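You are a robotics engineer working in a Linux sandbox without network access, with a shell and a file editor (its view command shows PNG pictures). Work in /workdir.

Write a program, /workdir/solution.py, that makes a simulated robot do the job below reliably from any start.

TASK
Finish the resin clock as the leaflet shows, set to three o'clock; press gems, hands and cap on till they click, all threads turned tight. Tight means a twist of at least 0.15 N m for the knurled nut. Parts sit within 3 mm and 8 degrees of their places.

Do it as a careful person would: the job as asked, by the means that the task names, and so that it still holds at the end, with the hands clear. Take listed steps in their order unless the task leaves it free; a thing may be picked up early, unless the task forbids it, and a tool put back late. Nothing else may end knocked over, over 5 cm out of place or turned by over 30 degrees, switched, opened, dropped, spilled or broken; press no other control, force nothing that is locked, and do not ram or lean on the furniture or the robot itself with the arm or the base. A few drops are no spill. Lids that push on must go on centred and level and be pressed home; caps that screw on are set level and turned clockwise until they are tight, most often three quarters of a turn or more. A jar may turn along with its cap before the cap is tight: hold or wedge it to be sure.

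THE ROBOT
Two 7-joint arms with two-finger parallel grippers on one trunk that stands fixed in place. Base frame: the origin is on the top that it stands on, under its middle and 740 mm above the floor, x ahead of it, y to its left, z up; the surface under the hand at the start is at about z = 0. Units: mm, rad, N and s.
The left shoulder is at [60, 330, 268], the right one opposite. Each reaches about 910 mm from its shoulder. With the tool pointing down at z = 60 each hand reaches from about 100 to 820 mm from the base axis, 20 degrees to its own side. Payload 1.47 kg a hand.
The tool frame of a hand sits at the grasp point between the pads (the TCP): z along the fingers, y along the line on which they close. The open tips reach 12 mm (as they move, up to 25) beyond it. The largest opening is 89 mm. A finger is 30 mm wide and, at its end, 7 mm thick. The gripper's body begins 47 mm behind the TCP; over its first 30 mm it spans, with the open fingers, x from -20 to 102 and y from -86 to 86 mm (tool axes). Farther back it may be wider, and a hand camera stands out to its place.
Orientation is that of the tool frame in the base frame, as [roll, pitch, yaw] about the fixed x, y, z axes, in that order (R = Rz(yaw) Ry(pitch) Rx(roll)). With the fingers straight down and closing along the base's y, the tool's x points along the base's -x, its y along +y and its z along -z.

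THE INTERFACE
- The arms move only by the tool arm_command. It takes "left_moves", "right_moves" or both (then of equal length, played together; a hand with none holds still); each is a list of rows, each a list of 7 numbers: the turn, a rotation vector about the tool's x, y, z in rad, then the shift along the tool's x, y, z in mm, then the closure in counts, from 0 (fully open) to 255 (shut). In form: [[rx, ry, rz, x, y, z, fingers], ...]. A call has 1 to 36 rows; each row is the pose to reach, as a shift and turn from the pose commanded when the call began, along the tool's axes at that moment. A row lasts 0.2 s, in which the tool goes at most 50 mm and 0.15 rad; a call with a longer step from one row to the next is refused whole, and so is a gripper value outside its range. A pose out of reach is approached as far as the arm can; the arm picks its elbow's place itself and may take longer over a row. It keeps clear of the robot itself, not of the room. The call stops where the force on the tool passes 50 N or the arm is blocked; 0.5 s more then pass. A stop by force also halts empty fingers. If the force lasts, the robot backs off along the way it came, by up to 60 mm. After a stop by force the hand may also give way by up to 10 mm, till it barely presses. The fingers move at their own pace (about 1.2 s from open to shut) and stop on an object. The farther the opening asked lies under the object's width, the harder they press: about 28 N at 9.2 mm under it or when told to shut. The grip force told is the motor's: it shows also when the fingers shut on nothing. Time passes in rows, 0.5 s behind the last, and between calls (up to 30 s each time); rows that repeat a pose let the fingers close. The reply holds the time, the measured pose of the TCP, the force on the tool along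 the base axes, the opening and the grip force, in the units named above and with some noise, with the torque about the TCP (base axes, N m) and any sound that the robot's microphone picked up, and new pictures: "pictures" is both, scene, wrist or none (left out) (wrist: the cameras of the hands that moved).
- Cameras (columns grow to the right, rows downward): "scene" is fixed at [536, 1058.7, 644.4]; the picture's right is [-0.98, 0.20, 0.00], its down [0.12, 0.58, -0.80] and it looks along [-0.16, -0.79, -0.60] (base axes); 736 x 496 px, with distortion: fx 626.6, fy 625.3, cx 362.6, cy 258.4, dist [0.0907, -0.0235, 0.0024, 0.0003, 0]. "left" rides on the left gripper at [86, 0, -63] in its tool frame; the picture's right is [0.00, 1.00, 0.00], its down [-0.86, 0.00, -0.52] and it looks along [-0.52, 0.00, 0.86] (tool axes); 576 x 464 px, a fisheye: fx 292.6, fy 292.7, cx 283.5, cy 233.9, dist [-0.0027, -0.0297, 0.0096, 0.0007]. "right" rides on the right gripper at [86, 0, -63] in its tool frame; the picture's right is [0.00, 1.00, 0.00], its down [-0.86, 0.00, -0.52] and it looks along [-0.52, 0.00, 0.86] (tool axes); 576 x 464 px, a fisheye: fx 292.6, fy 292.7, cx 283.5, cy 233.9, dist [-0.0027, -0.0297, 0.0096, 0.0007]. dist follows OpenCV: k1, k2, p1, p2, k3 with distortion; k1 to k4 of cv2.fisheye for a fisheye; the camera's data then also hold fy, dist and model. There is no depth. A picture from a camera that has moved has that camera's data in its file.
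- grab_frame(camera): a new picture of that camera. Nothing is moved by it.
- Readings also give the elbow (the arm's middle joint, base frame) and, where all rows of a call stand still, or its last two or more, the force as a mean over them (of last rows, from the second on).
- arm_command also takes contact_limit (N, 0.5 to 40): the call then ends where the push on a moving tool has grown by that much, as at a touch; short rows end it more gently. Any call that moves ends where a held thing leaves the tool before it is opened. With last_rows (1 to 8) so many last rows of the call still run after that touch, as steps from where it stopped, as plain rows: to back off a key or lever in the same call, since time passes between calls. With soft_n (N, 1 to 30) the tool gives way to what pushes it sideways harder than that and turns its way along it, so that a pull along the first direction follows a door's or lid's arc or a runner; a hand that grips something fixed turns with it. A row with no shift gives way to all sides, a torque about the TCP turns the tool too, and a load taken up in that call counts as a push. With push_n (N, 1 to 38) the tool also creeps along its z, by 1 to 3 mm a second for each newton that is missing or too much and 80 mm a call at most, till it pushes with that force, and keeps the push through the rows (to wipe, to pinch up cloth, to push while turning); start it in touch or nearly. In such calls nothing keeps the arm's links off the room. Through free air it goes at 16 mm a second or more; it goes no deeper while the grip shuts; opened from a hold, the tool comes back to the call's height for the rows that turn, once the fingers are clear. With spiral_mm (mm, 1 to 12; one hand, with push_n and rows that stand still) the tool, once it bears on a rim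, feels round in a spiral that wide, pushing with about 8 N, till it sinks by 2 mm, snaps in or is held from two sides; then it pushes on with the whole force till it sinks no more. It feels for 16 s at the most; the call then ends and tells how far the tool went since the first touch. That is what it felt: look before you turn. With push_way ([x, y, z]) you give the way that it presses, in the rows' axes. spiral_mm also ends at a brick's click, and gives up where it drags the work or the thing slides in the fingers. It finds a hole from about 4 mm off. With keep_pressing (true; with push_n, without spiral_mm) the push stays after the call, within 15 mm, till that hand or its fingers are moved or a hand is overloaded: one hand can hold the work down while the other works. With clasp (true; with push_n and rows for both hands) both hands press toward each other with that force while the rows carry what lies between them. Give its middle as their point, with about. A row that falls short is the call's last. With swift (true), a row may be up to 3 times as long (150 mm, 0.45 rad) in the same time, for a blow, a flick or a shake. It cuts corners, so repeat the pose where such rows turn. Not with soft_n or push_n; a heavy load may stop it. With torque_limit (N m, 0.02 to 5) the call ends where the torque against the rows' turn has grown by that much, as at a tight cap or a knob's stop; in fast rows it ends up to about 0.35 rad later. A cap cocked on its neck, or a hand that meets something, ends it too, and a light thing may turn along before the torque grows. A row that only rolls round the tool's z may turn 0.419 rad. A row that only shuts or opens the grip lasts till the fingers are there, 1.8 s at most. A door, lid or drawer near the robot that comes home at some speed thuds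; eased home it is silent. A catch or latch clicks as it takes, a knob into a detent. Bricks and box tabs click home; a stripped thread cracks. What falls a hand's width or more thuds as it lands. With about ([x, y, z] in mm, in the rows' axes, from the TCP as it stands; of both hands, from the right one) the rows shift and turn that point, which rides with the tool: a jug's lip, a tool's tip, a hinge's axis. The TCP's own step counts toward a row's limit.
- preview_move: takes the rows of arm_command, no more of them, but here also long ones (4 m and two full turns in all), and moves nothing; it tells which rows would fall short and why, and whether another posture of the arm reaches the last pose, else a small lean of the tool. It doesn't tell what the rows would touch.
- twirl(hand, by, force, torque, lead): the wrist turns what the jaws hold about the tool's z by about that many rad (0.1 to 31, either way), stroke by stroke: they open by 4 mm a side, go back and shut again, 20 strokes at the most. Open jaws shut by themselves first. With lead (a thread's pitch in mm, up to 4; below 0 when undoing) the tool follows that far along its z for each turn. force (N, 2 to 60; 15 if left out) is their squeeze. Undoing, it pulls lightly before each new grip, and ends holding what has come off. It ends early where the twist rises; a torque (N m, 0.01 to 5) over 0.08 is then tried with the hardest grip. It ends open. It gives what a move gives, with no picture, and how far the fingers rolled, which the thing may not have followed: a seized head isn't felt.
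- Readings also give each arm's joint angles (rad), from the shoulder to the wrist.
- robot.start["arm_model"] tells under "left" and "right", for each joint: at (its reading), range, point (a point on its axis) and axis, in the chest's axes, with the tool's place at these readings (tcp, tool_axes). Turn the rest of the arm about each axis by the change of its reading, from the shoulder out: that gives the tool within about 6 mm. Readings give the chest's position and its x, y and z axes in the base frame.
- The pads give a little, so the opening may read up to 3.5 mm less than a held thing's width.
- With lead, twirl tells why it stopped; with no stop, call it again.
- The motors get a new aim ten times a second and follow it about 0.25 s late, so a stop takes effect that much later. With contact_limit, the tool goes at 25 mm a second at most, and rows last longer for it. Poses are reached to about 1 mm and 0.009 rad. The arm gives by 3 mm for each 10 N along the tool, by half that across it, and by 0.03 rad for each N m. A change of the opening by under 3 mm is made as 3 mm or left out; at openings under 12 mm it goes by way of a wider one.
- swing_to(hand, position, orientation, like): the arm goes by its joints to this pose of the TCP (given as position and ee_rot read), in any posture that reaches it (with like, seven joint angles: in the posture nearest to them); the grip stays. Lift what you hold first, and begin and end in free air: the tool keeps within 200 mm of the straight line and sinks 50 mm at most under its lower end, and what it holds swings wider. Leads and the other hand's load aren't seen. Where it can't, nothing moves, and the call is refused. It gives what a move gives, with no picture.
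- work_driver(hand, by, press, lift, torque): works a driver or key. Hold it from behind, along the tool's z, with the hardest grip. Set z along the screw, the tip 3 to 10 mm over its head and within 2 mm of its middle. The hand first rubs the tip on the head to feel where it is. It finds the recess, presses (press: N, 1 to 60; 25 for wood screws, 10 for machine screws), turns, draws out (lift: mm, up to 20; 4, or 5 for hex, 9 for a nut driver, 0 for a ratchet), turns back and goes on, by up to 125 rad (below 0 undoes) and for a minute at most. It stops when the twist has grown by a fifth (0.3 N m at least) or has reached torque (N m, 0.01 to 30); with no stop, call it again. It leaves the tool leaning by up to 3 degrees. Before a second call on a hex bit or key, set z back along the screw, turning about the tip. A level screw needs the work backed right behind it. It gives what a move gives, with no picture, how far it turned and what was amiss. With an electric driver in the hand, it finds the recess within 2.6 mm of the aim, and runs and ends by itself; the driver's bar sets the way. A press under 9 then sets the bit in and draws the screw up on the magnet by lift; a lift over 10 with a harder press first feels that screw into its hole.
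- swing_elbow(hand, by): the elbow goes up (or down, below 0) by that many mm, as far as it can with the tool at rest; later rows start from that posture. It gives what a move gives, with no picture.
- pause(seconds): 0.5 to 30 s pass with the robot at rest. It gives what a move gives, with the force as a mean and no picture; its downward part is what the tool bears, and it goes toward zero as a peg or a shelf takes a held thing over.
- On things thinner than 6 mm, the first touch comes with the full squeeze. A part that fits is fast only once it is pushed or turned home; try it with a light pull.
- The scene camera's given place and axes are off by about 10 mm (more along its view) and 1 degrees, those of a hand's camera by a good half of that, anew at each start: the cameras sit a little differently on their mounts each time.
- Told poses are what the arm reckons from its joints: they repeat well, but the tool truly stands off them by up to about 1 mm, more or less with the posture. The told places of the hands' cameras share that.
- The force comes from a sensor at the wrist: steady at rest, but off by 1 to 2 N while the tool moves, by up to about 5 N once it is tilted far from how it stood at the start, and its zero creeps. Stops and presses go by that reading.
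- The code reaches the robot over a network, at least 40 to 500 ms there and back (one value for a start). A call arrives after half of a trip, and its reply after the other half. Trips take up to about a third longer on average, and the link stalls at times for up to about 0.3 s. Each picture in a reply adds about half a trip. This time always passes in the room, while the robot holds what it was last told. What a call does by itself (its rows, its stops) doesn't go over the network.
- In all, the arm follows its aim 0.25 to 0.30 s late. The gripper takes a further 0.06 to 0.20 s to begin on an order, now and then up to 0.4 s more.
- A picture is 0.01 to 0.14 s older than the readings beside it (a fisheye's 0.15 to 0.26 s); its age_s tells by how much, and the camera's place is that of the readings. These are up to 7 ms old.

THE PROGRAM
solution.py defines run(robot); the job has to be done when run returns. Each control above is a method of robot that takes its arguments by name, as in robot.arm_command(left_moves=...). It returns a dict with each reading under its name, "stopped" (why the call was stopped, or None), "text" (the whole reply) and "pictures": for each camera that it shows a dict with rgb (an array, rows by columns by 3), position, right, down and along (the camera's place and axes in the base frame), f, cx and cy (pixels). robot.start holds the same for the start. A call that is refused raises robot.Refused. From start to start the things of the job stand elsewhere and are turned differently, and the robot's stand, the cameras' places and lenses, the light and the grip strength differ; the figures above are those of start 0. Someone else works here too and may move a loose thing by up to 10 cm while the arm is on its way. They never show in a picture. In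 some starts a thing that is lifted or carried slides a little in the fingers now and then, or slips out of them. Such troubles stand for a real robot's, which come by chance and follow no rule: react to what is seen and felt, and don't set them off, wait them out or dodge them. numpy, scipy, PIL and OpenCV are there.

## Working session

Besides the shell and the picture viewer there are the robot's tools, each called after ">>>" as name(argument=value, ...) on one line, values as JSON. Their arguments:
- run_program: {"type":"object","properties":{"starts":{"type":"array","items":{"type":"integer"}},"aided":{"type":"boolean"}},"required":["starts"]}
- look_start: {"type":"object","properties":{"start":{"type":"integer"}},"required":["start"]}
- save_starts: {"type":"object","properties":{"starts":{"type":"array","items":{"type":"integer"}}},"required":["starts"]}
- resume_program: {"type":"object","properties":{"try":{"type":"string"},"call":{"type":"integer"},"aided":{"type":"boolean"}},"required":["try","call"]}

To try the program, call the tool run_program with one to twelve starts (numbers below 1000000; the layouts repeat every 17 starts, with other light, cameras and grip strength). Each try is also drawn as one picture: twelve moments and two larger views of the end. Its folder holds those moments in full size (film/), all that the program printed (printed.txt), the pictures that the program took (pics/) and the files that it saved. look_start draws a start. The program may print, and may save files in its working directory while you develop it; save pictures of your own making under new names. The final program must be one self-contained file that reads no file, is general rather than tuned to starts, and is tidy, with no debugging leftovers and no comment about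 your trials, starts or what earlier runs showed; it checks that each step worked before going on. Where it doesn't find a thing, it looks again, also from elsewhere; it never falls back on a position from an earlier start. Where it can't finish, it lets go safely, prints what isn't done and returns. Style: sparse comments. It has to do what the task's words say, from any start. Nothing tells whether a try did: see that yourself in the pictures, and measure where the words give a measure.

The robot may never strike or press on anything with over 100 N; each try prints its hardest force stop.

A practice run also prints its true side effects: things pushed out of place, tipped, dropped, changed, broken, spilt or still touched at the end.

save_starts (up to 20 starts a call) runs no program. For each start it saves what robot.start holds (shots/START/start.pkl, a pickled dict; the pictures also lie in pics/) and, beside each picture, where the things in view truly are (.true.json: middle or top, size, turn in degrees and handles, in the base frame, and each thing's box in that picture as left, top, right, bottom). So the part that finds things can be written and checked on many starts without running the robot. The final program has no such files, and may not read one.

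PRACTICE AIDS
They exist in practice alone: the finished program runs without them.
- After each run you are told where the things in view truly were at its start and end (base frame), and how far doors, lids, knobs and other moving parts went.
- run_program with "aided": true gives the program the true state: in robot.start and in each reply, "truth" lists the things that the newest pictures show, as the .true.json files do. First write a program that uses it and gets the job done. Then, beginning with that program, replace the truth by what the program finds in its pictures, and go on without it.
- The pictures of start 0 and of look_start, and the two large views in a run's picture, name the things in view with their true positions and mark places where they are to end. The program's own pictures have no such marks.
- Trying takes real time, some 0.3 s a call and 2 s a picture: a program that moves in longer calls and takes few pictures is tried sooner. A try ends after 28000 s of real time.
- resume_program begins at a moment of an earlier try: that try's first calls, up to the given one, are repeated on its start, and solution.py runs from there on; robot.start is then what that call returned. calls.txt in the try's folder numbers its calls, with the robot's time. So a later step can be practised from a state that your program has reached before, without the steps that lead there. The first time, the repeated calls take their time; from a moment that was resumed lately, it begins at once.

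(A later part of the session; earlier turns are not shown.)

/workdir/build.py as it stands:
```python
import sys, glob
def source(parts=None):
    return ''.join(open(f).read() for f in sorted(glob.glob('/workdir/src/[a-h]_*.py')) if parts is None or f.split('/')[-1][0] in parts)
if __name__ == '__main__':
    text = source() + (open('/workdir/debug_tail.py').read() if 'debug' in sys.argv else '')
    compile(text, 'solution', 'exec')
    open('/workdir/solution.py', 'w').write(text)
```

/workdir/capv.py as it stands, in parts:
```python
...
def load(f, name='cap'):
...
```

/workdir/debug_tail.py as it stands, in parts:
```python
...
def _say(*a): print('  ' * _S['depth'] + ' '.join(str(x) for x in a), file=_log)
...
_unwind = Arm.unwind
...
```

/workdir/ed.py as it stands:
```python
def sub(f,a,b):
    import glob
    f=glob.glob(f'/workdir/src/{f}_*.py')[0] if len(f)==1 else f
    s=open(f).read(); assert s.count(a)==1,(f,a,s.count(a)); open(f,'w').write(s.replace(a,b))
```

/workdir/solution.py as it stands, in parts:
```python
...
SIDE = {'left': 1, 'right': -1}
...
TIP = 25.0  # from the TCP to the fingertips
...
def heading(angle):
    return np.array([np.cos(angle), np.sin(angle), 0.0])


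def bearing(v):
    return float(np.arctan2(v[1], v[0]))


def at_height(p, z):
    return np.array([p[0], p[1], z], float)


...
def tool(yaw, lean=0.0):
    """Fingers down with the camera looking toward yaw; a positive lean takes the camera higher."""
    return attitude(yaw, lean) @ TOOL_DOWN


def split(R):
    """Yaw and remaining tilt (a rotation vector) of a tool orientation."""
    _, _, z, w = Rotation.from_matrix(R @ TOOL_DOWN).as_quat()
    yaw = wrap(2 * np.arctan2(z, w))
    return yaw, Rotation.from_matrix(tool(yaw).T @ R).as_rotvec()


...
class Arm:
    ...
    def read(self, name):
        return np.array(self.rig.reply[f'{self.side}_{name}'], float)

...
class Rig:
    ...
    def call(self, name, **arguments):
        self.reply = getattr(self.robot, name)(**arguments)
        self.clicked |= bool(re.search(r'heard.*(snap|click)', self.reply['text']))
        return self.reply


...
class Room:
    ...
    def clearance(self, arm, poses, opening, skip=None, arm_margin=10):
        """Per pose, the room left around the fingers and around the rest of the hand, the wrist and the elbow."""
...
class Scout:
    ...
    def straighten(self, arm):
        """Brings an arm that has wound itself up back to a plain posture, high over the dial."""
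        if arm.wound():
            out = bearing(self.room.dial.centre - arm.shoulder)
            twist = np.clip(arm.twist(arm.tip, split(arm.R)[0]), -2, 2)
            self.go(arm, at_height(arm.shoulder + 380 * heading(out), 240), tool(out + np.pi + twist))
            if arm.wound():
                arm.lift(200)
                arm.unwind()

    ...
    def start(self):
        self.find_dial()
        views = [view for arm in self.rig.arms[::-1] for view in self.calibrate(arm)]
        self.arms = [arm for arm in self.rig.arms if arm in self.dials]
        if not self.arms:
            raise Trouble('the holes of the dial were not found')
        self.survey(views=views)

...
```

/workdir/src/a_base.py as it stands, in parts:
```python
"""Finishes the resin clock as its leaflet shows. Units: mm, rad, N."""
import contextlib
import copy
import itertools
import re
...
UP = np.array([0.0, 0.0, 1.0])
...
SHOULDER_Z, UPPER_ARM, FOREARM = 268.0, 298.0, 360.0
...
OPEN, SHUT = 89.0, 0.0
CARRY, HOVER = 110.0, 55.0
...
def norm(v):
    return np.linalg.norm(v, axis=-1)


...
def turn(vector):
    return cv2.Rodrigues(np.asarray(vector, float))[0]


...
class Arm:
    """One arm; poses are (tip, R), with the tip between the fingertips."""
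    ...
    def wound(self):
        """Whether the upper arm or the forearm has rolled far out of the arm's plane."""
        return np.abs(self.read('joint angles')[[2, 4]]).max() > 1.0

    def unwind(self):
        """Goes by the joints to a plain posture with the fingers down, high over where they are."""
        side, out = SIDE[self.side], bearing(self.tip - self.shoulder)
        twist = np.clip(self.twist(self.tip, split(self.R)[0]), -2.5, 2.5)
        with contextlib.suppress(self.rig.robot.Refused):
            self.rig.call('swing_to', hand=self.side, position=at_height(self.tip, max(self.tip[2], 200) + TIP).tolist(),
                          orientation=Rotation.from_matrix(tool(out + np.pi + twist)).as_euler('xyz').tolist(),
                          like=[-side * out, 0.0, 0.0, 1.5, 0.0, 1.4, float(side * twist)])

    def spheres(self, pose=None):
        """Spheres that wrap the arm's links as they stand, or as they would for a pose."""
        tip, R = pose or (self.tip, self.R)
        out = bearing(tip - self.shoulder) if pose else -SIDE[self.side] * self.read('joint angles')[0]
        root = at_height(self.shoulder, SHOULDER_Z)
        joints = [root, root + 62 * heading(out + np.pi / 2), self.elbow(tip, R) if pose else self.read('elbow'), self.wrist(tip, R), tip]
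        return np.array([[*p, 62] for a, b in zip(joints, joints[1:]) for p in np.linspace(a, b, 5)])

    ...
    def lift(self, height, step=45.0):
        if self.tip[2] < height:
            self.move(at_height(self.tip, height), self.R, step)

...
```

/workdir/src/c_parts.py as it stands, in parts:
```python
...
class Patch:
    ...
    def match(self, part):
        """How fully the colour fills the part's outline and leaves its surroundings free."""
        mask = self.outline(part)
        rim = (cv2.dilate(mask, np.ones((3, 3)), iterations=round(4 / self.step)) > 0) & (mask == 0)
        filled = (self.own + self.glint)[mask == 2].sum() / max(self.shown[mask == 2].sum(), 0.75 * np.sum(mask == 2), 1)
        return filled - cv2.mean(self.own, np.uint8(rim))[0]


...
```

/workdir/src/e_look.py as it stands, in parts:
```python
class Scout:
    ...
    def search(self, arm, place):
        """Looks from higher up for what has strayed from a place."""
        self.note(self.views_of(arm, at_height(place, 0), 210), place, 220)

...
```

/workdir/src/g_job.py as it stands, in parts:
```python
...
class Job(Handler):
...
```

```bash
cd /workdir; cat debug_tail.py lg.py ed.py exp_flip.py
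```

```text
# ---- development logging ----
import time as _time, pickle as _pickle, functools as _ft, traceback as _tb
np.set_printoptions(suppress=True, precision=1, linewidth=200)
_log = open('log.txt', 'w', buffering=1); _S = {'n': 0, 'depth': 0, 't0': _time.time(), 'cases': [], 'truth': []}
def _say(*a): print('  ' * _S['depth'] + ' '.join(str(x) for x in a), file=_log)
def _d(x):
    if isinstance(x, Part): return f'<{x.kind.name} {x.middle} yaw {np.degrees(x.yaw) % 360:.0f} tilt {np.degrees(x.tilt):.0f}{'+-'[int(x.spin<0)]*bool(x.spin)} fl {x.floor:.0f} m {x.match:.2f} s {x.score:.0f} mg {x.margin:.0f}>'
    if isinstance(x, Grip): return f'<grip {x.part.kind.name} yaw {np.degrees(split(x.R)[0]) % 360:.0f} lean {x.lean:.2f} swing {x.swing:.2f} depth {x.depth:.1f} tip {x.tip} open {x.opening}>'
    if isinstance(x, Arm): return x.side[0]
    if isinstance(x, Step): return x.name
    if isinstance(x, np.ndarray): return str(x) if x.ndim == 1 else ''
    if isinstance(x, (list, tuple)): return ' '.join(_d(y) for y in x)
    return '' if isinstance(x, View) or hasattr(x, '__next__') else str(x)
def _wrap(cls, name):
    f = getattr(cls, name, None)
    if f is None: return
    @_ft.wraps(f)
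    def g(self, *a, **k):
        _say(f'> {name} #{_S["n"]}', _d(a)); _S['depth'] += 1
        try: r = f(self, *a, **k)
        finally: _S['depth'] -= 1
        if name == 'press': r = self.rig.clicked
        _say(f'< {name}', _d(r), f'[{_time.time() - _S["t0"]:.0f}s]')
        if name == 'survey':
            for p in self.room.parts: _say('   ', _d(p))
        if name in ('examine', 'inspect') and r is not None:
            t = [t for t in _S['truth'] if apart(t['centre'], r.middle) < (45 if r.kind.bladed else 15)]
            _say('   truth', [(x['name'], x['centre'], x['yaw'], x['tilt']) for x in t])
        if name in ('recover', 'set_down', 'search', 'align', 'topple', 'lay_flat', 'take_off') or name in ('press', 'take', 'mount', 'insert', 'inspect') and not r or name == 'survey' and _S['n'] > 160:
            _S.setdefault('events', []).append(name + ('' if r is None else '+' if r else '-'))
        return r
    setattr(cls, name, g)
for _n in 'survey calibrate search examine choose take set_down recover fetch find_hole insert press tighten mount inspect align finish topple lay_flat upside_down take_off'.split(): _wrap(Job, _n)
_call = Rig.call
def _logged(self, name, **a):
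    if _S['n'] > 2200 or _time.time() - _S['t0'] > 5000: raise RuntimeError('watchdog')
    r = _call(self, name, **a); _S['n'] += 1
    if r.get('truth'): _S['truth'] = r['truth']
    for arm in self.arms:
        h = arm.side
        if h + '_moves' in a or a.get('hand') == h:
            o = {k: v for k, v in a.items() if k not in ('left_moves', 'right_moves', 'hand', 'push_way') and v != 'none'}
            extra = [l[:150] for l in r['text'].split('\n') if l.startswith(('heard', 'stopped')) or 'reach' in l or 'went since' in l or 'twist' in l or 'rolled' in l]
            extra = [l for l in extra if 'changed by as much' not in l] + ['TOUCH'] * any('changed by as much' in l for l in extra)
            _say(f". #{_S['n']} {r['t']:.0f}", h[0], name if name != 'arm_command' else '', o or '', arm.tip, 'F', arm.read('wrist_force'), 'g', arm.gap, *(['q', arm.read('joint angles')] if np.abs(arm.read('joint angles')[[2,4]]).max()>.7 else []), *(lambda e: [f'e{e:.0f}'] * int(e > 60))(norm(arm.read('elbow') - arm.elbow(arm.tip, arm.R))), *extra * (name != 'swing_elbow'))
    return r
Rig.call = _logged
_identify = identify
def identify(views, place, kinds, floors, upright=False):
    r = _identify(views, place, kinds, floors, upright)
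    if not upright and len(kinds) == 1:
        _S['cases'].append(([(cv2.imencode('.png', v.rgb)[1], {k: x for k, x in v.picture.items() if k != 'rgb'}, v.p, v.R, v.balance, v.gap) for v in views], place, kinds[0].name, floors, _S['truth']))
    return r
_run = run
def run(robot):
    try: _run(robot)
    except Exception: print(_tb.format_exc()[-900:])
    print('events', ' '.join(_S.get('events', [])), f'calls {_S["n"]} {_time.time() - _S["t0"]:.0f}s')
    if robot.start.get('truth'): _pickle.dump(_S['cases'], open('cases.pkl', 'wb'))

_path, _reaches, _insert = Room.path, Arm.reaches, Job.insert
def _p(self, *a, **k):
    r = _path(self, *a, **k)
    if r is None: _say('! no path', a[1])
    return r
def _r(self, poses):
    r = _reaches(self, poses)
    if not r: _say('! no reach', poses[-1][0], _S.get('why', ''))
    return r
Room.path, Arm.reaches = _p, _r
_touch = Job.touch
def _t(self, arm, tip, R, *a):
    if arm.load and _S['truth'] and arm.load is not _S.get('load'):
        _S['load'] = arm.load; arm.look(); m = arm.tip + arm.R @ arm.load.middle
        _say('! held', [(x['name'], arm.R.T @ (x['centre'] - m), x['yaw'], x['tilt']) for x in _S['truth'] if x['centre'][2] > m[2] - 9 and apart(x['centre'], m) < (45 if arm.load.kind.bladed else 12)])
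    return _touch(self, arm, tip, R, *a)
Job.touch = _t
_unwind = Arm.unwind
def _u(self): _S.setdefault('events', []).append('unwind'); _unwind(self)
Arm.unwind = _u
_init = Rig.__init__
def _i(self, robot):
    _init(self, robot)
    class R:
        def __getattr__(s, n): return getattr(robot, n)
        def preview_move(s, **k):
            r = robot.preview_move(**k); _S['why'] = r['text'].split('(row')[-1][:110]; return r
    self.robot = R()
Rig.__init__ = _i
import sys,re,glob
# lg.py RUN START from to [all]
f=glob.glob(f'runs/{int(sys.argv[1]):03d}_start{sys.argv[2]}/log.txt')[0]
a,b=int(sys.argv[3]),int(sys.argv[4]); full=len(sys.argv)>5
n=0
for l in open(f):
    m=re.search(r'#(\d+)',l)
    if m: n=int(m.group(1))
    s=l.strip()
    if not a<=n<=b: continue
    if re.match(r'(> (choose|fetch|park|finish|inspect|insert)|< (park None \[|fetch|mount|finish))',s): continue
    if s.startswith('.') and not (full or 'stopped' in s or 'reach' in s): continue
    if 'pictures' in s and full and sys.argv[5]!='pics': continue
    s=re.sub(r' \[\d+s\]','',s); s=re.sub(r'\s+',' ',s).replace('[ ','[').replace(' ]',']').replace("'",'')
    s=s.replace('; the commanded pose is now the measured one','').replace('stopped in row','stop')
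    print(s[:200])
def sub(f,a,b):
    import glob
    f=glob.glob(f'/workdir/src/{f}_*.py')[0] if len(f)==1 else f
    s=open(f).read(); assert s.count(a)==1,(f,a,s.count(a)); open(f,'w').write(s.replace(a,b))

def _until(job, step):
    tried = []; job.failures.clear()
    for attempt in range(10):
        part = job.candidate(step.kind, tried); tried.append(part.middle)
        arm = job.fetch(step, part, attempt)
        if arm: return arm
def _run(robot):
    job = Job(Rig(robot)); job.start(); rng = np.random.default_rng(int(robot.start['left_position'][0]))
    for _ in range(3):
        if job.mount(_until(job, STEPS[12]), STEPS[12]): break
    job.room.mounted.append(STEPS[12].part(job.room.dial))
    step = STEPS[13]
    for k in range(8):
        arm = _until(job, step)
        tilt = [x['tilt'] for x in _S['truth'] if 'nut' in x['name']]
        _say('=== ROUND', k, tilt)
        if tilt and tilt[0] > 150: break
        places, _ = job.free_places(arm, step.kind)
        out = bearing(places[0] - arm.shoulder); way = heading(out + rng.choice([0, np.pi]))
        job.go(arm, at_height(places[0] - 30 * way, 110), tool(out + np.pi, -0.8))
        arm.opening = 45
        arm.move(arm.tip + 60 * way, arm.R, step=10)
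        arm.load = None; job.recover(arm)
    print('flipped after', k, tilt)
    for k in range(4):
        if job.mount(arm, step): print('mounted at', k); break
        arm = _until(job, step)
    job.withdraw()
```

```bash
cd /workdir; python3 lg.py 40 4 195 230 all | head -60; sed -n 200,215p runs/040_start4/calls.txt | cut -c1-260; grep -h "swing_to" runs/0{32,36,40}_start*/calls.txt | cut -c1-300 | head -30
```

```text
200 446.5 s arm_command
201 449.9 s arm_command
202 451.6 s arm_command
203 453.4 s arm_command
204 457.4 s arm_command
205 459.1 s swing_elbow
206 462.0 s arm_command
207 463.1 s preview_move
208 463.6 s preview_move
209 464.1 s preview_move
210 464.6 s preview_move
211 465.0 s preview_move
212 465.5 s preview_move
213 466.0 s preview_move
214 466.5 s preview_move
215 466.9 s preview_move
138 295.5 s swing_to
267 543.3 s swing_to
446 875.6 s swing_to
119 225.5 s swing_to
490 850.0 s swing_to
475 878.5 s swing_to
682 1297.6 s swing_to
425 718.6 s swing_to
394 632.8 s swing_to
424 690.7 s swing_to
661 1215.5 s swing_to
90 198.3 s swing_to
712 1289.2 s swing_to
745 1345.6 s swing_to
82 146.4 s swing_to
288 530.7 s swing_to
483 853.6 s swing_to
529 927.7 s swing_to
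92 190.2 s swing_to
300 550.6 s swing_to
238 428.3 s swing_to
444 764.6 s swing_to
554 957.1 s swing_to
716 1243.6 s swing_to
642 1029.3 s swing_to
298 598.0 s swing_to
367 744.0 s swing_to
497 995.9 s swing_to
1166 2389.1 s swing_to
1208 2472.2 s swing_to
```

```bash
cd /workdir; tail -30 runs/040_start4/log.txt | cut -c1-250; tail -25 runs/040_start4/calls.txt | head -12; cat runs/040_start4/printed.txt | tail -8
```

```text
    . #162 433 r   [ 427.7 -631.9  110.4] F [-0.7  0.3 -0.3] g 35.6
    . #163 437 r   [ 415.2 -609.3   41.4] F [-0.1 -0.1 -0.3] g 35.6 q [-0.6  0.1  0.   2.7 -2.9  0.8  3.1] e102
    . #164 438 r  {'pictures': 'wrist'} [ 415.1 -609.5   41.8] F [-0.3 -0.2 -0.3] g 35.6 q [-0.6  0.1  0.   2.7 -2.9  0.8  3.1] e102
    . #165 441 r  {'contact_limit': 8} [ 439.2 -635.3   22. ] F [-0.2 -0.4 -0.4] g 35.6 q [-0.7  0.3  0.1  2.6 -2.9  0.8  3.1] e91
    . #166 443 r   [ 440.5 -634.9   22.1] F [-0.3 -0.4 -0.3] g 35.6 q [-0.7  0.3  0.1  2.6 -3.   0.8  3.1] e97
    . #167 444 r   [ 439.  -633.8   21.8] F [-0.3 -0.2 -0.5] g 35.6 q [-0.7  0.3  0.1  2.6 -2.9  0.8  3.1] e91
    . #168 445 r   [ 440.5 -634.1   22.1] F [-0.2 -0.4 -0.3] g 35.6 q [-0.7  0.3  0.1  2.6 -2.9  0.8  3.1] e92
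    . #169 446 r   [ 439.  -634.5   23.3] F [-0.1 -0.3 -0.4] g 35.6 q [-0.7  0.3  0.1  2.6 -2.9  0.8  3.1] e91
    . #170 450 r  {'contact_limit': 5} [ 450.1 -644.    13.6] F [-0.2 -0.5 -0.3] g 35.6 q [-0.7  0.3  0.1  2.6 -3.   0.8  3.1] e93
    . #171 452 r   [ 450.1 -643.8   13.5] F [-0.3 -0.4 -0.3] g 22.3 q [-0.7  0.3  0.1  2.6 -3.   0.8  3.1] e93
    . #172 453 r   [ 449.8 -644.1   39.2] F [-0.3 -0.4 -0.7] g 22.3 q [-0.7  0.2  0.1  2.6 -2.9  0.7  3. ] e96
  < take True [391s]
  > set_down #172 r
    . #173 457 r   [ 415.7 -364.6  182.1] F [ 0.1 -0.7 -1.1] g 22.0 q [-1.  -0.4  0.6  2.4 -2.6 -0.7  2.6] e173
    . #174 459 r swing_elbow {'by': 200} [ 416.  -364.4  182.1] F [-0.3 -0.6 -0.6] g 22.0 q [-0.7 -0.3  0.5  2.4 -2.8 -0.6  2.8] e159
    . #175 462 r   [ 388.7 -140.2  240.2] F [-0.2 -0.6 -0.6] g 22.0 q [-1.6 -0.6  1.6  1.8 -2.5 -1.4  2.7] e223
    ! no reach [ 486.9 -573.3    8.6]  11: joint 1, 6 at its end (1 is at the shoulder); short by 37.0 mm and 0.087 rad; another posture of the arm 
    ! no reach [ 448.6 -646.6    8.6]  13: joint 1, 6 at its end (1 is at the shoulder); short by 21.0 mm and 0.052 rad; another posture of the arm 
    ! no reach [ 451.9 -643.3    8.6]  11: joint 1, 6 at its end (1 is at the shoulder); short by 14.0 mm and 0.035 rad; another posture of the arm 
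    ! no reach [ 523.1 -498.7    8.6]  9: joint 1, 6 at its end (1 is at the shoulder); short by 6.0 mm and 0.017 rad; another posture of the arm re
    ! no reach [ 558.1 -323.7    8.6]  7: joint 6, 7 at its end (1 is at the shoulder); short by 13.0 mm and 0.035 rad; another posture of the arm r
    ! no reach [ 556.9 -538.3    8.6]  10: joint 1, 6 at its end (1 is at the shoulder); short by 38.0 mm and 0.087 rad; another posture of the arm 
    ! no reach [ 556.9 -284.2    8.6]  6: joint 6 at its end (1 is at the shoulder); short by 6.0 mm and 0.017 rad; another posture of the arm reach
    ! no reach [ 483.6 -681.6    8.6]  12: joint 1, 6 at its end (1 is at the shoulder); short by 20.0 mm and 0.052 rad; another posture of the arm 
    ! no reach [ 558.1 -568.7    8.6]  10: joint 1, 6 at its end (1 is at the shoulder); short by 31.0 mm and 0.052 rad; another posture of the arm 
    ! no reach [ 553.6 -576.6    8.6]  12: joint 1, 6, 7 at its end (1 is at the shoulder); short by 20.0 mm and 0.07 rad; another posture of the ar
    ! no reach [ 453.1 -533.7    8.6]  11: joint 1, 6 at its end (1 is at the shoulder); short by 31.0 mm and 0.052 rad; another posture of the arm 
    ! no reach [ 413.6 -611.6    8.6]  14: joint 1, 6 at its end (1 is at the shoulder); short by 17.0 mm and 0.052 rad; another posture of the arm 
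    ! no reach [ 486.9 -643.3    8.6]  11: joint 1, 6 at its end (1 is at the shoulder); short by 36.0 mm and 0.07 rad; another posture of the arm r
    ! no reach [ 521.9 -503.3    8.6]  11: joint 1, 6 at its end (1 is at the shoulder); short by 36.0 mm and 0.087 rad; another posture of the arm 
196 441.4 s arm_command
197 442.7 s arm_command
198 443.9 s arm_command
199 445.2 s arm_command
200 446.5 s arm_command
201 449.9 s arm_command
202 451.6 s arm_command
203 453.4 s arm_command
204 457.4 s arm_command
205 459.1 s swing_elbow
206 462.0 s arm_command
207 463.1 s preview_move
  File "solution.py", line 1567, in g
    try: r = f(self, *a, **k)
             ~^^^^^^^^^^^^^^^
  File "solution.py", line 1233, in set_down
    raise Trouble(f'no place to set the {kind.name} down')
<run_path>.Trouble: no place to set the nut down

events search recover set_down take_off mount unwind calls 175 409s
```

```bash
cd /workdir; cat > exp_sw.py <<'EOF'

def _run(robot):
    rig = Rig(robot); arm = rig.arms[1]
    print('q', arm.read('joint angles'), arm.tip)
    print({k: (np.round(j['range'],2).tolist()) for k, j in enumerate(robot.start['arm_model']['right']['joints'])} if 'arm_model' in robot.start else list(robot.start))
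    side, out = SIDE[arm.side], bearing(arm.tip - arm.shoulder)
    t0 = np.clip(arm.twist(arm.tip, split(arm.R)[0]), -2.5, 2.5)
    print('twist', t0)
    for z, reach, twist in [(240, None, t0), (240, None, 0), (240, None, -t0), (330, None, t0), (330, None, 0), (240, 480, t0), (240, 480, 0), (330, 480, 0)]:
        p = at_height(arm.tip if reach is None else arm.shoulder + reach * heading(out), z + TIP)
        try:
            rig.call('swing_to', hand=arm.side, position=p.tolist(), orientation=Rotation.from_matrix(tool(out + np.pi + twist)).as_euler('xyz').tolist(), like=[-side * out, 0.0, 0.0, 1.5, 0.0, 1.4, float(side * twist)])
            print(z, reach, twist, 'ok', arm.read('joint angles'), arm.gap); break
        except robot.Refused as e:
            print(z, reach, twist, 'refused', str(e)[:300])
EOF
python3 build.py debug; cat exp_sw.py >> solution.py
```

```text
(no output)
```

>>> resume_program(try="040_start4", call=206, aided=true)

```text
start 4: the program ran to its end; ended at 462 s after 0 calls; force stops 0; side effects: clock nut is still touched; picture: runs/041_start4/film.png
truly, at the start (base frame, mm): pink rosette middle [557.0, -257.0, 4.0], turned 118.0 degrees; red gem middle [84.0, -31.0, 11.0], turned -152.0 degrees; red gem middle [257.0, 90.0, 11.0], turned -46.0 degrees; black gem middle [453.0, 7.0, 11.0], turned -26.0 degrees; orange gem middle [133.0, 160.0, 11.0], turned 79.0 degrees; orange gem middle [299.0, -10.0, 9.0], turned 45.0 degrees; black gem middle [280.0, 126.0, 11.0], turned 99.0 degrees; green gem middle [138.0, -109.0, 11.0], turned -140.0 degrees; green gem middle [95.0, 203.0, 11.0], turned -127.0 degrees; black gem middle [238.0, -258.0, 11.0], turned -140.0 degrees; purple gem middle [59.0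, -78.0, 11.0], turned -143.0 degrees; purple gem middle [41.0, 134.0, 11.0], turned 32.0 degrees; black gem middle [336.0, 57.0, 11.0], turned 1.0 degrees; knurled nut middle [549.0, -336.0, 5.0], turned 21.0 degrees; hour hand middle [644.0, -261.0, 5.0], turned 134.0 degrees; minute hand middle [569.0, -161.0, 5.0], turned -45.0 degrees
truly, at the end (base frame, mm): pink rosette middle [376.0, -148.0, 36.0], turned -89.0 degrees; red gem middle [84.0, -31.0, 11.0], turned -152.0 degrees; red gem middle [257.0, 90.0, 11.0], turned -46.0 degrees; black gem middle [453.0, 7.0, 11.0], turned -26.0 degrees; orange gem middle [133.0, 160.0, 11.0], turned 79.0 degrees; orange gem middle [299.0, -10.0, 9.0], turned 45.0 degrees; black gem middle [280.0, 126.0, 11.0], turned 99.0 degrees; green gem middle [138.0, -109.0, 11.0], turned -140.0 degrees; green gem middle [95.0, 203.0, 11.0], turned -127.0 degrees; black gem middle [238.0, -258.0, 11.0], turned -140.0 degrees; purple gem middle [59.0, -78.0, 11.0], turned -143.0 degrees; purple gem middle [41.0, 134.0, 11.0], turned 32.0 degrees; black gem middle [336.0, 57.0, 11.0], turned 1.0 degrees; knurled nut middle [379.0, -144.0, 241.0], turned -56.0 degrees; hour hand middle [644.0, -261.0, 5.0], turned 134.0 degrees; minute hand middle [569.0, -161.0, 5.0], turned -45.0 degrees
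q [-1.6 -0.6  1.6  1.8 -2.5 -1.4  2.7] [ 388.8 -140.1  240.4]
Traceback (most recent call last):
  File "solution.py", line 1603, in run
    try: _run(robot)
         ~~~~^^^^^^^
  File "solution.py", line 1641, in _run
    print({k: (np.round(j['range'],2).tolist()) for k, j in enumerate(robot.start['arm_model']['right']['joints'])} if 'arm_model' in robot.start else list(robot.start))
                                                                      ~~~~~~~~~~~~~~~~~~~~~~~~~~~~~~~~~^^^^^^^^^^
KeyError: 'joints'

events  calls 0 276s
```

```bash
cd /workdir; sed -i "/arm_model/d" exp_sw.py; python3 build.py debug; cat exp_sw.py >> solution.py; python3 - <<'EOF'
import pickle,numpy as np
s=pickle.load(open('shots/0/start.pkl','rb'))
m=s['arm_model']['right']
print(m if not isinstance(m,dict) else {k:v for k,v in m.items()})
EOF
```

```text
{'at': [0.7655, 0.08814, 0.10612, 1.69943, -0.00942, 1.35472, -2.26998], 'range': [[-3.05433, 3.05433], [-2.02458, 2.05949], [-3.05433, 3.05433], [-0.05236, 3.15905], [-3.05433, 3.05433], [-1.65806, 3.10669], [-3.05433, 3.05433]], 'point': [[60.0, -330.0, 0.0], [60.0, -330.0, 0.0], [78.6, -312.1, 291.9], [112.2, -272.1, 287.3], [338.4, -3.5, 289.5], [338.4, -3.5, 289.5], [387.2, 54.8, 192.5]], 'axis': [[0.0, 0.0, 1.0], [-0.6929, 0.7211, 0.0], [0.0634, 0.061, 0.9961], [-0.765, 0.6439, 0.0093], [0.6274, 0.7485, -0.2145], [-0.7664, 0.6424, 0.0001], [-0.0001, 0.0, -1.0]], 'slides': [False, False, False, False, False, False, False], 'tcp': [387.2, 54.8, 42.7], 'tool_axes': [[-1.0, -0.0016, 0.0001], [-0.0016, 1.0, 0.0], [-0.0001, 0.0, -1.0]]}
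```

>>> resume_program(try="040_start4", call=206, aided=true)

```text
start 4: the program ran to its end; ended at 466 s after 8 calls; force stops 0; side effects: clock nut is still touched; picture: runs/042_start4/film.png
truly, at the start (base frame, mm): pink rosette middle [557.0, -257.0, 4.0], turned 118.0 degrees; red gem middle [84.0, -31.0, 11.0], turned -152.0 degrees; red gem middle [257.0, 90.0, 11.0], turned -46.0 degrees; black gem middle [453.0, 7.0, 11.0], turned -26.0 degrees; orange gem middle [133.0, 160.0, 11.0], turned 79.0 degrees; orange gem middle [299.0, -10.0, 9.0], turned 45.0 degrees; black gem middle [280.0, 126.0, 11.0], turned 99.0 degrees; green gem middle [138.0, -109.0, 11.0], turned -140.0 degrees; green gem middle [95.0, 203.0, 11.0], turned -127.0 degrees; black gem middle [238.0, -258.0, 11.0], turned -140.0 degrees; purple gem middle [59.0, -78.0, 11.0], turned -143.0 degrees; purple gem middle [41.0, 134.0, 11.0], turned 32.0 degrees; black gem middle [336.0, 57.0, 11.0], turned 1.0 degrees; knurled nut middle [549.0, -336.0, 5.0], turned 21.0 degrees; hour hand middle [644.0, -261.0, 5.0], turned 134.0 degrees; minute hand middle [569.0, -161.0, 5.0], turned -45.0 degrees
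truly, at the end (base frame, mm): pink rosette middle [376.0, -148.0, 36.0], turned -89.0 degrees; red gem middle [84.0, -31.0, 11.0], turned -152.0 degrees; red gem middle [257.0, 90.0, 11.0], turned -46.0 degrees; black gem middle [453.0, 7.0, 11.0], turned -26.0 degrees; orange gem middle [133.0, 160.0, 11.0], turned 79.0 degrees; orange gem middle [299.0, -10.0, 9.0], turned 45.0 degrees; black gem middle [280.0, 126.0, 11.0], turned 99.0 degrees; green gem middle [138.0, -109.0, 11.0], turned -140.0 degrees; green gem middle [95.0, 203.0, 11.0], turned -127.0 degrees; black gem middle [238.0, -258.0, 11.0], turned -140.0 degrees; purple gem middle [59.0, -78.0, 11.0], turned -143.0 degrees; purple gem middle [41.0, 134.0, 11.0], turned 32.0 degrees; black gem middle [336.0, 57.0, 11.0], turned 1.0 degrees; knurled nut middle [379.0, -144.0, 241.0], turned -56.0 degrees; hour hand middle [644.0, -261.0, 5.0], turned 134.0 degrees; minute hand middle [569.0, -161.0, 5.0], turned -45.0 degrees
q [-1.6 -0.6  1.6  1.8 -2.5 -1.4  2.7] [ 388.8 -140.1  240.4]
twist -0.10971333187797594
240 None -0.10971333187797594 refused it found no way there; nothing moved
240 None 0 refused it found no way there; nothing moved
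240 None 0.10971333187797594 refused it found no way there; nothing moved
330 None -0.10971333187797594 refused it found no way there; nothing moved
330 None 0 refused it found no way there; nothing moved
240 480 -0.10971333187797594 refused it found no way there; nothing moved
240 480 0 refused it found no way there; nothing moved
330 480 0 refused it found no way there; nothing moved
events  calls 0 7s
```

```bash
cd /workdir; cp -r src src_v4; python3 - <<'EOF'
from ed import sub
s=open('src/a_base.py').read()
a=s.index("    def unwind(self):"); b=s.index("    def spheres(self, pose=None):")
s=s[:a]+'''    def plain_angles(self):
        """Joint angles that hold the fingers down, high over the table, on the present bearing."""
        side, twist = SIDE[self.side], np.clip(self.twist(self.tip, split(self.R)[0]), -2.5, 2.5)
        return np.array([-side * bearing(self.tip - self.shoulder), -0.33, 0.0, 2.27, 0.0, 1.2, side * twist])

    def pose_at(self, angles):
        model = self.rig.robot.start['arm_model'][self.side]
        p, R = np.array(model['tcp']), np.array(model['tool_axes']).T
        for change, point, axis in list(zip(angles - model['at'], model['point'], model['axis']))[::-1]:
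            joint = turn(change * np.array(axis))
            p, R = point + joint @ (p - point), joint @ R
        return p + SHOULDER_Z * UP + TIP * R[:, 2], R

    def swing(self, angles):
        """Goes by the joints to a posture and tells whether there was a way."""
        tip, R = self.pose_at(angles)
        try:
            self.rig.call('swing_to', hand=self.side, position=(tip - TIP * R[:, 2]).tolist(),
                          orientation=Rotation.from_matrix(R).as_euler('xyz').tolist(), like=angles.tolist())
        except self.rig.robot.Refused:
            return False
        return True

'''+s[b:]
s=s.replace("import contextlib\n","")
open('src/a_base.py','w').write(s)
sub('e','''            if arm.wound():
                arm.lift(200)
                arm.unwind()
''','''        if arm.wound():
            arm.lift(200)
            postures = np.linspace(arm.read('joint angles'), arm.plain_angles(), 9)
            room = np.min(self.room.clearance(arm, [arm.pose_at(angles) for angles in postures], OPEN))
            if not arm.swing(postures[-1]) and room > 30 and arm.swing(postures[4]):
                arm.swing(postures[-1])
''')
sub('debug_tail.py','''_unwind = Arm.unwind
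def _u(self): _S.setdefault('events', []).append('unwind'); _unwind(self)
Arm.unwind = _u''','''_swing = Arm.swing
def _u(self, q):
    r = _swing(self, q); _S.setdefault('events', []).append('swing' + '-+'[r]); _say('! swing', q, r); return r
Arm.swing = _u''')
EOF
grep -n contextlib src/*
cat > exp_sw.py <<'EOF'

def _run(robot):
    rig = Rig(robot); arm = rig.arms[1]
    print('q', arm.read('joint angles'), arm.tip, arm.pose_at(arm.read('joint angles'))[0])
    postures = np.linspace(arm.read('joint angles'), arm.plain_angles(), 9)
    for q in postures: print(q, arm.pose_at(q)[0], arm.pose_at(q)[1][:,2])
    print(arm.swing(postures[-1]))
    print(arm.swing(postures[4]), arm.read('joint angles'), arm.tip, arm.gap, rig.reply['t'])
    print(arm.swing(postures[-1]), arm.read('joint angles'), arm.tip, arm.gap, rig.reply['t'])
EOF
python3 build.py debug; cat exp_sw.py >> solution.py
```

```text
(no output)
```

>>> resume_program(try="040_start4", call=206, aided=true)

```text
start 4: the program ran to its end; ended at 464 s after 3 calls; force stops 0; side effects: clock nut is still touched; picture: runs/043_start4/film.png
truly, at the start (base frame, mm): pink rosette middle [557.0, -257.0, 4.0], turned 118.0 degrees; red gem middle [84.0, -31.0, 11.0], turned -152.0 degrees; red gem middle [257.0, 90.0, 11.0], turned -46.0 degrees; black gem middle [453.0, 7.0, 11.0], turned -26.0 degrees; orange gem middle [133.0, 160.0, 11.0], turned 79.0 degrees; orange gem middle [299.0, -10.0, 9.0], turned 45.0 degrees; black gem middle [280.0, 126.0, 11.0], turned 99.0 degrees; green gem middle [138.0, -109.0, 11.0], turned -140.0 degrees; green gem middle [95.0, 203.0, 11.0], turned -127.0 degrees; black gem middle [238.0, -258.0, 11.0], turned -140.0 degrees; purple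 gem middle [59.0, -78.0, 11.0], turned -143.0 degrees; purple gem middle [41.0, 134.0, 11.0], turned 32.0 degrees; black gem middle [336.0, 57.0, 11.0], turned 1.0 degrees; knurled nut middle [549.0, -336.0, 5.0], turned 21.0 degrees; hour hand middle [644.0, -261.0, 5.0], turned 134.0 degrees; minute hand middle [569.0, -161.0, 5.0], turned -45.0 degrees
truly, at the end (base frame, mm): pink rosette middle [376.0, -148.0, 36.0], turned -89.0 degrees; red gem middle [84.0, -31.0, 11.0], turned -152.0 degrees; red gem middle [257.0, 90.0, 11.0], turned -46.0 degrees; black gem middle [453.0, 7.0, 11.0], turned -26.0 degrees; orange gem middle [133.0, 160.0, 11.0], turned 79.0 degrees; orange gem middle [299.0, -10.0, 9.0], turned 45.0 degrees; black gem middle [280.0, 126.0, 11.0], turned 99.0 degrees; green gem middle [138.0, -109.0, 11.0], turned -140.0 degrees; green gem middle [95.0, 203.0, 11.0], turned -127.0 degrees; black gem middle [238.0, -258.0, 11.0], turned -140.0 degrees; purple gem middle [59.0, -78.0, 11.0], turned -143.0 degrees; purple gem middle [41.0, 134.0, 11.0], turned 32.0 degrees; black gem middle [336.0, 57.0, 11.0], turned 1.0 degrees; knurled nut middle [379.0, -144.0, 241.0], turned -56.0 degrees; hour hand middle [644.0, -261.0, 5.0], turned 134.0 degrees; minute hand middle [569.0, -161.0, 5.0], turned -45.0 degrees
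q [-1.6 -0.6  1.6  1.8 -2.5 -1.4  2.7] [ 388.8 -140.1  240.4] [ 388.7 -140.4  240.7]
[-1.6 -0.6  1.6  1.8 -2.5 -1.4  2.7] [ 388.7 -140.4  240.7] [-0.  0. -1.]
[-1.3 -0.6  1.4  1.8 -2.2 -1.1  2.3] [452.5 -37.2 279.4] [ 0.4  0.3 -0.9]
[-1.1 -0.5  1.2  1.9 -1.9 -0.7  2. ] [503.3  35.1 375.1] [ 0.7  0.5 -0.6]
[-0.8 -0.5  1.   1.9 -1.6 -0.4  1.7] [539.9  44.5 485.1] [ 0.8  0.5 -0.3]
[-0.5 -0.5  0.8  2.  -1.3 -0.1  1.4] [569.1  -7.7 553.9] [ 1.   0.3 -0.1]
[-0.3 -0.4  0.6  2.1 -1.   0.2  1.1] [588.  -86.3 543.5] [ 1.   0.  -0.2]
[-0.  -0.4  0.4  2.1 -0.6  0.6  0.7] [ 576.8 -146.2  456.1] [ 0.8 -0.1 -0.5]
[ 0.3 -0.4  0.2  2.2 -0.3  0.9  0.4] [ 511.4 -162.2  334.6] [ 0.5 -0.1 -0.9]
[ 0.5 -0.3  0.   2.3  0.   1.2  0.1] [ 387.9 -140.7  239.2] [ 0.  0. -1.]
False
False [-1.6 -0.6  1.6  1.8 -2.5 -1.4  2.7] [ 388.8 -140.1  240.4] 22.0 462.0
False [-1.6 -0.6  1.6  1.8 -2.5 -1.4  2.7] [ 388.8 -140.1  240.4] 22.0 462.0
events swing- swing- swing- calls 0 5s
```

```bash
cd /workdir; cat > exp_sw.py <<'EOF'

def _run(robot):
    rig = Rig(robot); arm = rig.arms[1]
    print('other', rig.arms[0].tip, rig.arms[0].read('elbow'), 'elbow', arm.read('elbow'))
    postures = np.linspace(arm.read('joint angles'), arm.plain_angles(), 9)
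    for k, q in enumerate(postures):
        print(k, arm.swing(q), arm.read('joint angles'), arm.tip, arm.gap, rig.reply['t'])
    tip, R = arm.pose_at(postures[-1])
    try:
        rig.call('swing_to', hand='right', position=(tip - TIP * R[:, 2]).tolist(), orientation=Rotation.from_matrix(R).as_euler('xyz').tolist())
        print('free', arm.read('joint angles'))
    except robot.Refused as e: print(e)
EOF
python3 build.py debug; cat exp_sw.py >> solution.py
```

```text
(no output)
```

>>> resume_program(try="040_start4", call=206, aided=true)

```text
start 4: the program ran to its end; ended at 478 s after 10 calls; force stops 0; side effects: clock nut is still touched; picture: runs/044_start4/film.png
truly, at the start (base frame, mm): pink rosette middle [557.0, -257.0, 4.0], turned 118.0 degrees; red gem middle [84.0, -31.0, 11.0], turned -152.0 degrees; red gem middle [257.0, 90.0, 11.0], turned -46.0 degrees; black gem middle [453.0, 7.0, 11.0], turned -26.0 degrees; orange gem middle [133.0, 160.0, 11.0], turned 79.0 degrees; orange gem middle [299.0, -10.0, 9.0], turned 45.0 degrees; black gem middle [280.0, 126.0, 11.0], turned 99.0 degrees; green gem middle [138.0, -109.0, 11.0], turned -140.0 degrees; green gem middle [95.0, 203.0, 11.0], turned -127.0 degrees; black gem middle [238.0, -258.0, 11.0], turned -140.0 degrees; purple gem middle [59.0, -78.0, 11.0], turned -143.0 degrees; purple gem middle [41.0, 134.0, 11.0], turned 32.0 degrees; black gem middle [336.0, 57.0, 11.0], turned 1.0 degrees; knurled nut middle [549.0, -336.0, 5.0], turned 21.0 degrees; hour hand middle [644.0, -261.0, 5.0], turned 134.0 degrees; minute hand middle [569.0, -161.0, 5.0], turned -45.0 degrees
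truly, at the end (base frame, mm): pink rosette middle [376.0, -148.0, 36.0], turned -89.0 degrees; red gem middle [84.0, -31.0, 11.0], turned -152.0 degrees; red gem middle [257.0, 90.0, 11.0], turned -46.0 degrees; black gem middle [453.0, 7.0, 11.0], turned -26.0 degrees; orange gem middle [133.0, 160.0, 11.0], turned 79.0 degrees; orange gem middle [299.0, -10.0, 9.0], turned 45.0 degrees; black gem middle [280.0, 126.0, 11.0], turned 99.0 degrees; green gem middle [138.0, -109.0, 11.0], turned -140.0 degrees; green gem middle [95.0, 203.0, 11.0], turned -127.0 degrees; black gem middle [238.0, -258.0, 11.0], turned -140.0 degrees; purple gem middle [59.0, -78.0, 11.0], turned -143.0 degrees; purple gem middle [41.0, 134.0, 11.0], turned 32.0 degrees; black gem middle [336.0, 57.0, 11.0], turned 1.0 degrees; knurled nut middle [378.0, -145.0, 240.0], turned -56.0 degrees; hour hand middle [644.0, -261.0, 5.0], turned 134.0 degrees; minute hand middle [569.0, -161.0, 5.0], turned -45.0 degrees
other [335.1 281.6 290.5] [-89.  305.2 524.8] elbow [ 114. -164.  509.]
0 True [-1.6 -0.6  1.6  1.8 -2.5 -1.4  2.6] [ 388.8 -140.1  240.8] 22.0 463.4
1 True [-1.3 -0.6  1.4  1.8 -2.2 -1.1  2.3] [453.  -37.  280.3] 22.0 465.2
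2 True [-1.1 -0.5  1.2  1.9 -1.9 -0.8  2. ] [503.6  35.2 374.8] 22.0 466.9
3 True [-0.8 -0.5  1.   1.9 -1.6 -0.4  1.7] [539.9  43.8 485.2] 22.0 468.6
4 True [-0.5 -0.5  0.8  2.  -1.2 -0.1  1.3] [569.1  -8.1 554.1] 22.0 470.3
5 True [-0.3 -0.4  0.6  2.1 -0.9  0.2  1.1] [588.1 -86.8 543.1] 22.0 471.9
6 True [-0.  -0.4  0.4  2.1 -0.6  0.5  0.7] [ 576.8 -146.3  455.8] 22.0 473.4
7 True [ 0.2 -0.4  0.2  2.2 -0.3  0.9  0.4] [ 511.  -162.7  334.7] 22.0 475.0
8 True [ 0.5 -0.3 -0.   2.3 -0.   1.2  0.1] [ 388.3 -141.1  239.7] 22.0 476.5
free [ 0.5 -0.3 -0.   2.3 -0.   1.2  0.1]
events swing+ swing+ swing+ swing+ swing+ swing+ swing+ swing+ swing+ calls 10 18s
```

```bash
cd /workdir; python3 - <<'EOF'
from ed import sub
sub('e','''            postures = np.linspace(arm.read('joint angles'), arm.plain_angles(), 9)
            room = np.min(self.room.clearance(arm, [arm.pose_at(angles) for angles in postures], OPEN))
            if not arm.swing(postures[-1]) and room > 30 and arm.swing(postures[4]):
                arm.swing(postures[-1])
''','''            postures = arm.unwinding()
            poses = [arm.pose_at(angles) for angles in postures]
            if np.min(self.room.clearance(arm, poses, OPEN)) > 10 and min(tip[2] for tip, _ in poses) > CARRY:
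                arm.swing(postures)
''')
s=open('src/a_base.py').read()
a=s.index("    def plain_angles(self):"); b=s.index("    def spheres(self, pose=None):")
s=s[:a]+'''    def unwinding(self):
        """Joint angles in small steps to a plain posture with the fingers down, on the present bearing."""
        side, twist = SIDE[self.side], np.clip(self.twist(self.tip, split(self.R)[0]), -2.5, 2.5)
        now, plain = self.read('joint angles'), [-side * bearing(self.tip - self.shoulder), -0.33, 0, 2.27, 0, 1.2, side * twist]
        return np.linspace(now, plain, int(np.abs(plain - now).max() / 0.35) + 2)[1:]

    def pose_at(self, angles):
        model = self.rig.robot.start['arm_model'][self.side]
        p, R = np.array(model['tcp']), np.array(model['tool_axes']).T
        for change, point, axis in list(zip(angles - model['at'], model['point'], model['axis']))[::-1]:
            joint = turn(change * np.array(axis))
            p, R = point + joint @ (p - point), joint @ R
        return p + SHOULDER_Z * UP + TIP * R[:, 2], R

    def swing(self, postures):
        """Goes through postures by the joints, as far as there is a way."""
        with contextlib.suppress(self.rig.robot.Refused):
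            for angles in postures:
                tip, R = self.pose_at(angles)
                self.rig.call('swing_to', hand=self.side, position=(tip - TIP * R[:, 2]).tolist(),
                              orientation=Rotation.from_matrix(R).as_euler('xyz').tolist(), like=angles.tolist())

'''+s[b:]
s=s.replace("import copy\n","import contextlib\nimport copy\n")
open('src/a_base.py','w').write(s)
sub('debug_tail.py','''def _u(self, q):
    r = _swing(self, q); _S.setdefault('events', []).append('swing' + '-+'[r]); _say('! swing', q, r); return r
Arm.swing = _u''','''def _u(self, q):
    _swing(self, q); _S.setdefault('events', []).append('swing' + '+-'[int(self.wound())]); _say('! swing', q[-1], self.wound())
Arm.swing = _u
_straighten = Job.straighten
def _st(self, arm):
    _straighten(self, arm)
    if arm.wound(): _S.setdefault('events', []).append('wound'); _say('! still wound')
Job.straighten = _st''')
EOF
cat > t12.py <<'EOF'
import re,glob,pickle,numpy as np,build
exec(build.source())
st=pickle.load(open('shots/0/start.pkl','rb'))
class Rb: start=st
rig=Rig(Rb)
for f in sorted(glob.glob('runs/03[0-9]_*/log.txt')):
    L=open(f).read().split('\n'); last={}
    for l in L:
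        m=re.match(r'\s*\. #(\d+) \d+ ([lr]) (\w*)',l)
        if not m: continue
        q=re.search(r' q \[([^\]]*)\]',l)
        if m.group(3)=='swing_to' and last.get(m.group(2)) is not None:
            arm=rig.arms['lr'.index(m.group(2))]; a=last[m.group(2)]
            tip,R=arm.pose_at(a)
            rig.reply={arm.side+'_joint angles':a,arm.side+'_position':tip-TIP*R[:,2],arm.side+'_ee_rot':Rotation.from_matrix(R).as_euler('xyz')}
            P=np.array([arm.pose_at(x)[0] for x in arm.unwinding()])
            print(f[5:16],m.group(1),m.group(2),a,len(P),'z',P[:,2].min().round(),P[:,2].max().round(),'dev',norm(P-tip).max().round())
        last[m.group(2)]=np.array(q.group(1).split(),float) if q else None
EOF
python3 t12.py | tail -50
```

```text
034_start36 213 r [-2.1 -0.3  2.1  1.7 -2.8 -1.3  2.7] 9 z 239.0 482.0 dev 338.0
034_start36 261 r [ 2.5  0.5 -2.4  2.3  0.3  1.3 -0.3] 7 z 104.0 239.0 dev 127.0
034_start36 310 r [ 2.1  0.6 -2.2  2.2  0.5  1.4 -0.7] 7 z 109.0 239.0 dev 142.0
034_start37 75 r [-1.4  0.7  2.1  2.2 -0.6  1.4 -0.6] 7 z 97.0 239.0 dev 148.0
034_start39 166 r [-2.   0.4  2.6  2.3 -0.2  1.2  0. ] 8 z 111.0 239.0 dev 122.0
035_start34 78 l [ 2.2  0.8 -2.1  2.2  0.7  1.5 -0.2] 7 z 91.0 239.0 dev 158.0
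036_start32 556 l [-1.3  0.7  2.2  2.2 -0.5  1.4 -1.5] 7 z 101.0 239.0 dev 165.0
036_start34 78 l [ 2.1  0.8 -2.1  2.2  0.7  1.5 -0.2] 7 z 91.0 239.0 dev 158.0
036_start34 596 l [-1.9 -0.3  2.1  1.7 -2.9 -1.3  0.9] 9 z 239.0 479.0 dev 343.0
036_start34 624 l [ 2.6  0.5 -2.4  2.3  0.3  1.3 -0.2] 7 z 104.0 239.0 dev 127.0
036_start38 72 r [-1.5  0.6  2.2  2.2 -0.4  1.3  2.3] 7 z 107.0 239.0 dev 153.0
036_start38 244 r [-1.4  0.7  2.1  2.2 -0.6  1.4 -1.5] 7 z 97.0 239.0 dev 148.0
036_start38 404 r [-1.7 -0.4  2.   1.7 -2.8 -1.3  0.8] 9 z 239.0 503.0 dev 361.0
036_start38 443 r [ 2.6  0.5 -2.3  2.2  0.4  1.3 -0.5] 7 z 117.0 239.0 dev 141.0
036_start39 80 r [-1.3  0.8  2.1  2.2 -0.7  1.5 -0.5] 7 z 91.0 239.0 dev 158.0
036_start39 252 r [ 2.  -1.1 -2.9  0.9  2.9 -1.7 -3. ] 9 z 71.0 664.0 dev 604.0
036_start40 201 r [ 2.6  0.6 -2.3  2.2  0.4  1.3 -0.5] 7 z 110.0 239.0 dev 168.0
036_start40 368 r [-1.7 -0.4  1.9  1.7 -2.7 -1.3  0.8] 8 z 239.0 505.0 dev 351.0
036_start40 462 r [ 2.6  0.5 -2.3  2.2  0.4  1.3 -0. ] 7 z 117.0 239.0 dev 141.0
036_start40 599 r [ 2.4  0.7 -2.2  2.2  0.5  1.4 -0.3] 7 z 101.0 239.0 dev 165.0
036_start41 539 l [-1.6  0.7  2.2  2.2 -0.5  1.4 -0.2] 7 z 101.0 239.0 dev 165.0
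036_start42 246 r [-2.2  0.4  2.6  2.3 -0.2  1.2 -1.8] 8 z 111.0 239.0 dev 122.0
036_start42 299 r [ 2.5 -0.5 -1.7  1.7  2.6 -1.4 -0.7] 8 z 239.0 544.0 dev 368.0
036_start42 395 r [ 1.4  0.7 -1.6  1.8 -2.5 -1.4  0.5] 8 z 194.0 293.0 dev 300.0
036_start42 950 r [ 2.6  0.5 -2.4  2.2  0.3  1.3  0.9] 7 z 119.0 239.0 dev 152.0
036_start42 985 r [ 2.6  0.5 -2.4  2.2  0.4  1.3  0.9] 7 z 120.0 239.0 dev 153.0
036_start42 1068 r [-2.2  0.4  2.7  2.3 -0.2  1.2 -1.9] 8 z 111.0 239.0 dev 129.0
036_start42 1338 r [ 2.5 -0.5 -1.7  1.7  2.6 -1.4 -0.6] 8 z 239.0 544.0 dev 368.0
036_start43 62 r [ 2.2  0.7 -2.2  2.2  0.6  1.4  0.6] 7 z 101.0 239.0 dev 167.0
037_start1/ 171 r [-1.7 -0.6  1.6  1.8 -2.5 -1.4  2.7] 8 z 239.0 545.0 dev 387.0
037_start1/ 211 r [ 2.1  0.7 -2.6  2.8  1.2  0.6 -1.4] 8 z 29.0 239.0 dev 197.0
037_start1/ 240 r [-1.8  0.5  2.4  2.2 -0.4  1.3  1.9] 7 z 120.0 239.0 dev 153.0
037_start1/ 277 r [ 1.4  0.5 -1.4  1.7 -2.6 -1.3  2.3] 8 z 239.0 361.0 dev 286.0
037_start1/ 396 r [-0.4  0.3  1.   1.7  2.9 -1.3 -0.9] 9 z 239.0 407.0 dev 317.0
037_start1/ 488 r [ 3.   0.4 -2.6  2.3  0.2  1.2  1.5] 8 z 111.0 239.0 dev 122.0
037_start1/ 517 r [ 2.6  0.5 -2.3  2.2  0.4  1.3 -2.3] 7 z 117.0 239.0 dev 141.0
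037_start15 244 l [ 2.9 -0.4 -2.   1.7  2.8 -1.3 -2.9] 9 z 239.0 503.0 dev 361.0
037_start15 286 l [ 1.7  0.6 -1.5  1.7 -2.6 -1.4  2.4] 8 z 223.0 339.0 dev 302.0
037_start34 78 l [ 2.3  0.7 -2.2  2.2  0.6  1.4 -0.1] 7 z 101.0 239.0 dev 167.0
037_start42 164 r [-0.3  0.3  0.9  1.7  2.9 -1.3 -1.5] 9 z 237.0 407.0 dev 322.0
037_start42 251 r [-1.8 -0.5  1.8  1.7 -2.7 -1.3  2.5] 8 z 239.0 528.0 dev 371.0
037_start42 349 r [-0.4  0.3  1.   1.7  2.9 -1.3 -0.9] 9 z 239.0 407.0 dev 317.0
038_start42 236 r [-1.7  0.6  2.3  2.2 -0.5  1.3 -0.9] 7 z 110.0 239.0 dev 170.0
039_start1/ 184 r [-1.8 -0.4  1.9  1.7 -2.7 -1.3  1.1] 8 z 239.0 505.0 dev 351.0
039_start1/ 303 r [ 2.6  0.5 -2.4  2.2  0.3  1.3 -0.1] 7 z 119.0 239.0 dev 152.0
039_start15 65 l [-1.4  0.6  2.2  2.2 -0.5  1.3 -1.4] 7 z 107.0 239.0 dev 154.0
039_start15 190 l [ 2.6  0.6 -2.2  2.2  0.5  1.3 -0.4] 7 z 107.0 239.0 dev 154.0
039_start7/ 71 l [ 2.2  0.8 -2.1  2.2  0.6  1.4  1. ] 7 z 88.0 239.0 dev 168.0
039_start7/ 161 l [-1.8 -0.4  1.8  1.7 -2.7 -1.3  2.6] 8 z 239.0 515.0 dev 346.0
039_start7/ 217 l [-1.7 -0.6  1.6  1.7 -2.5 -1.4  0.5] 8 z 239.0 574.0 dev 379.0
```

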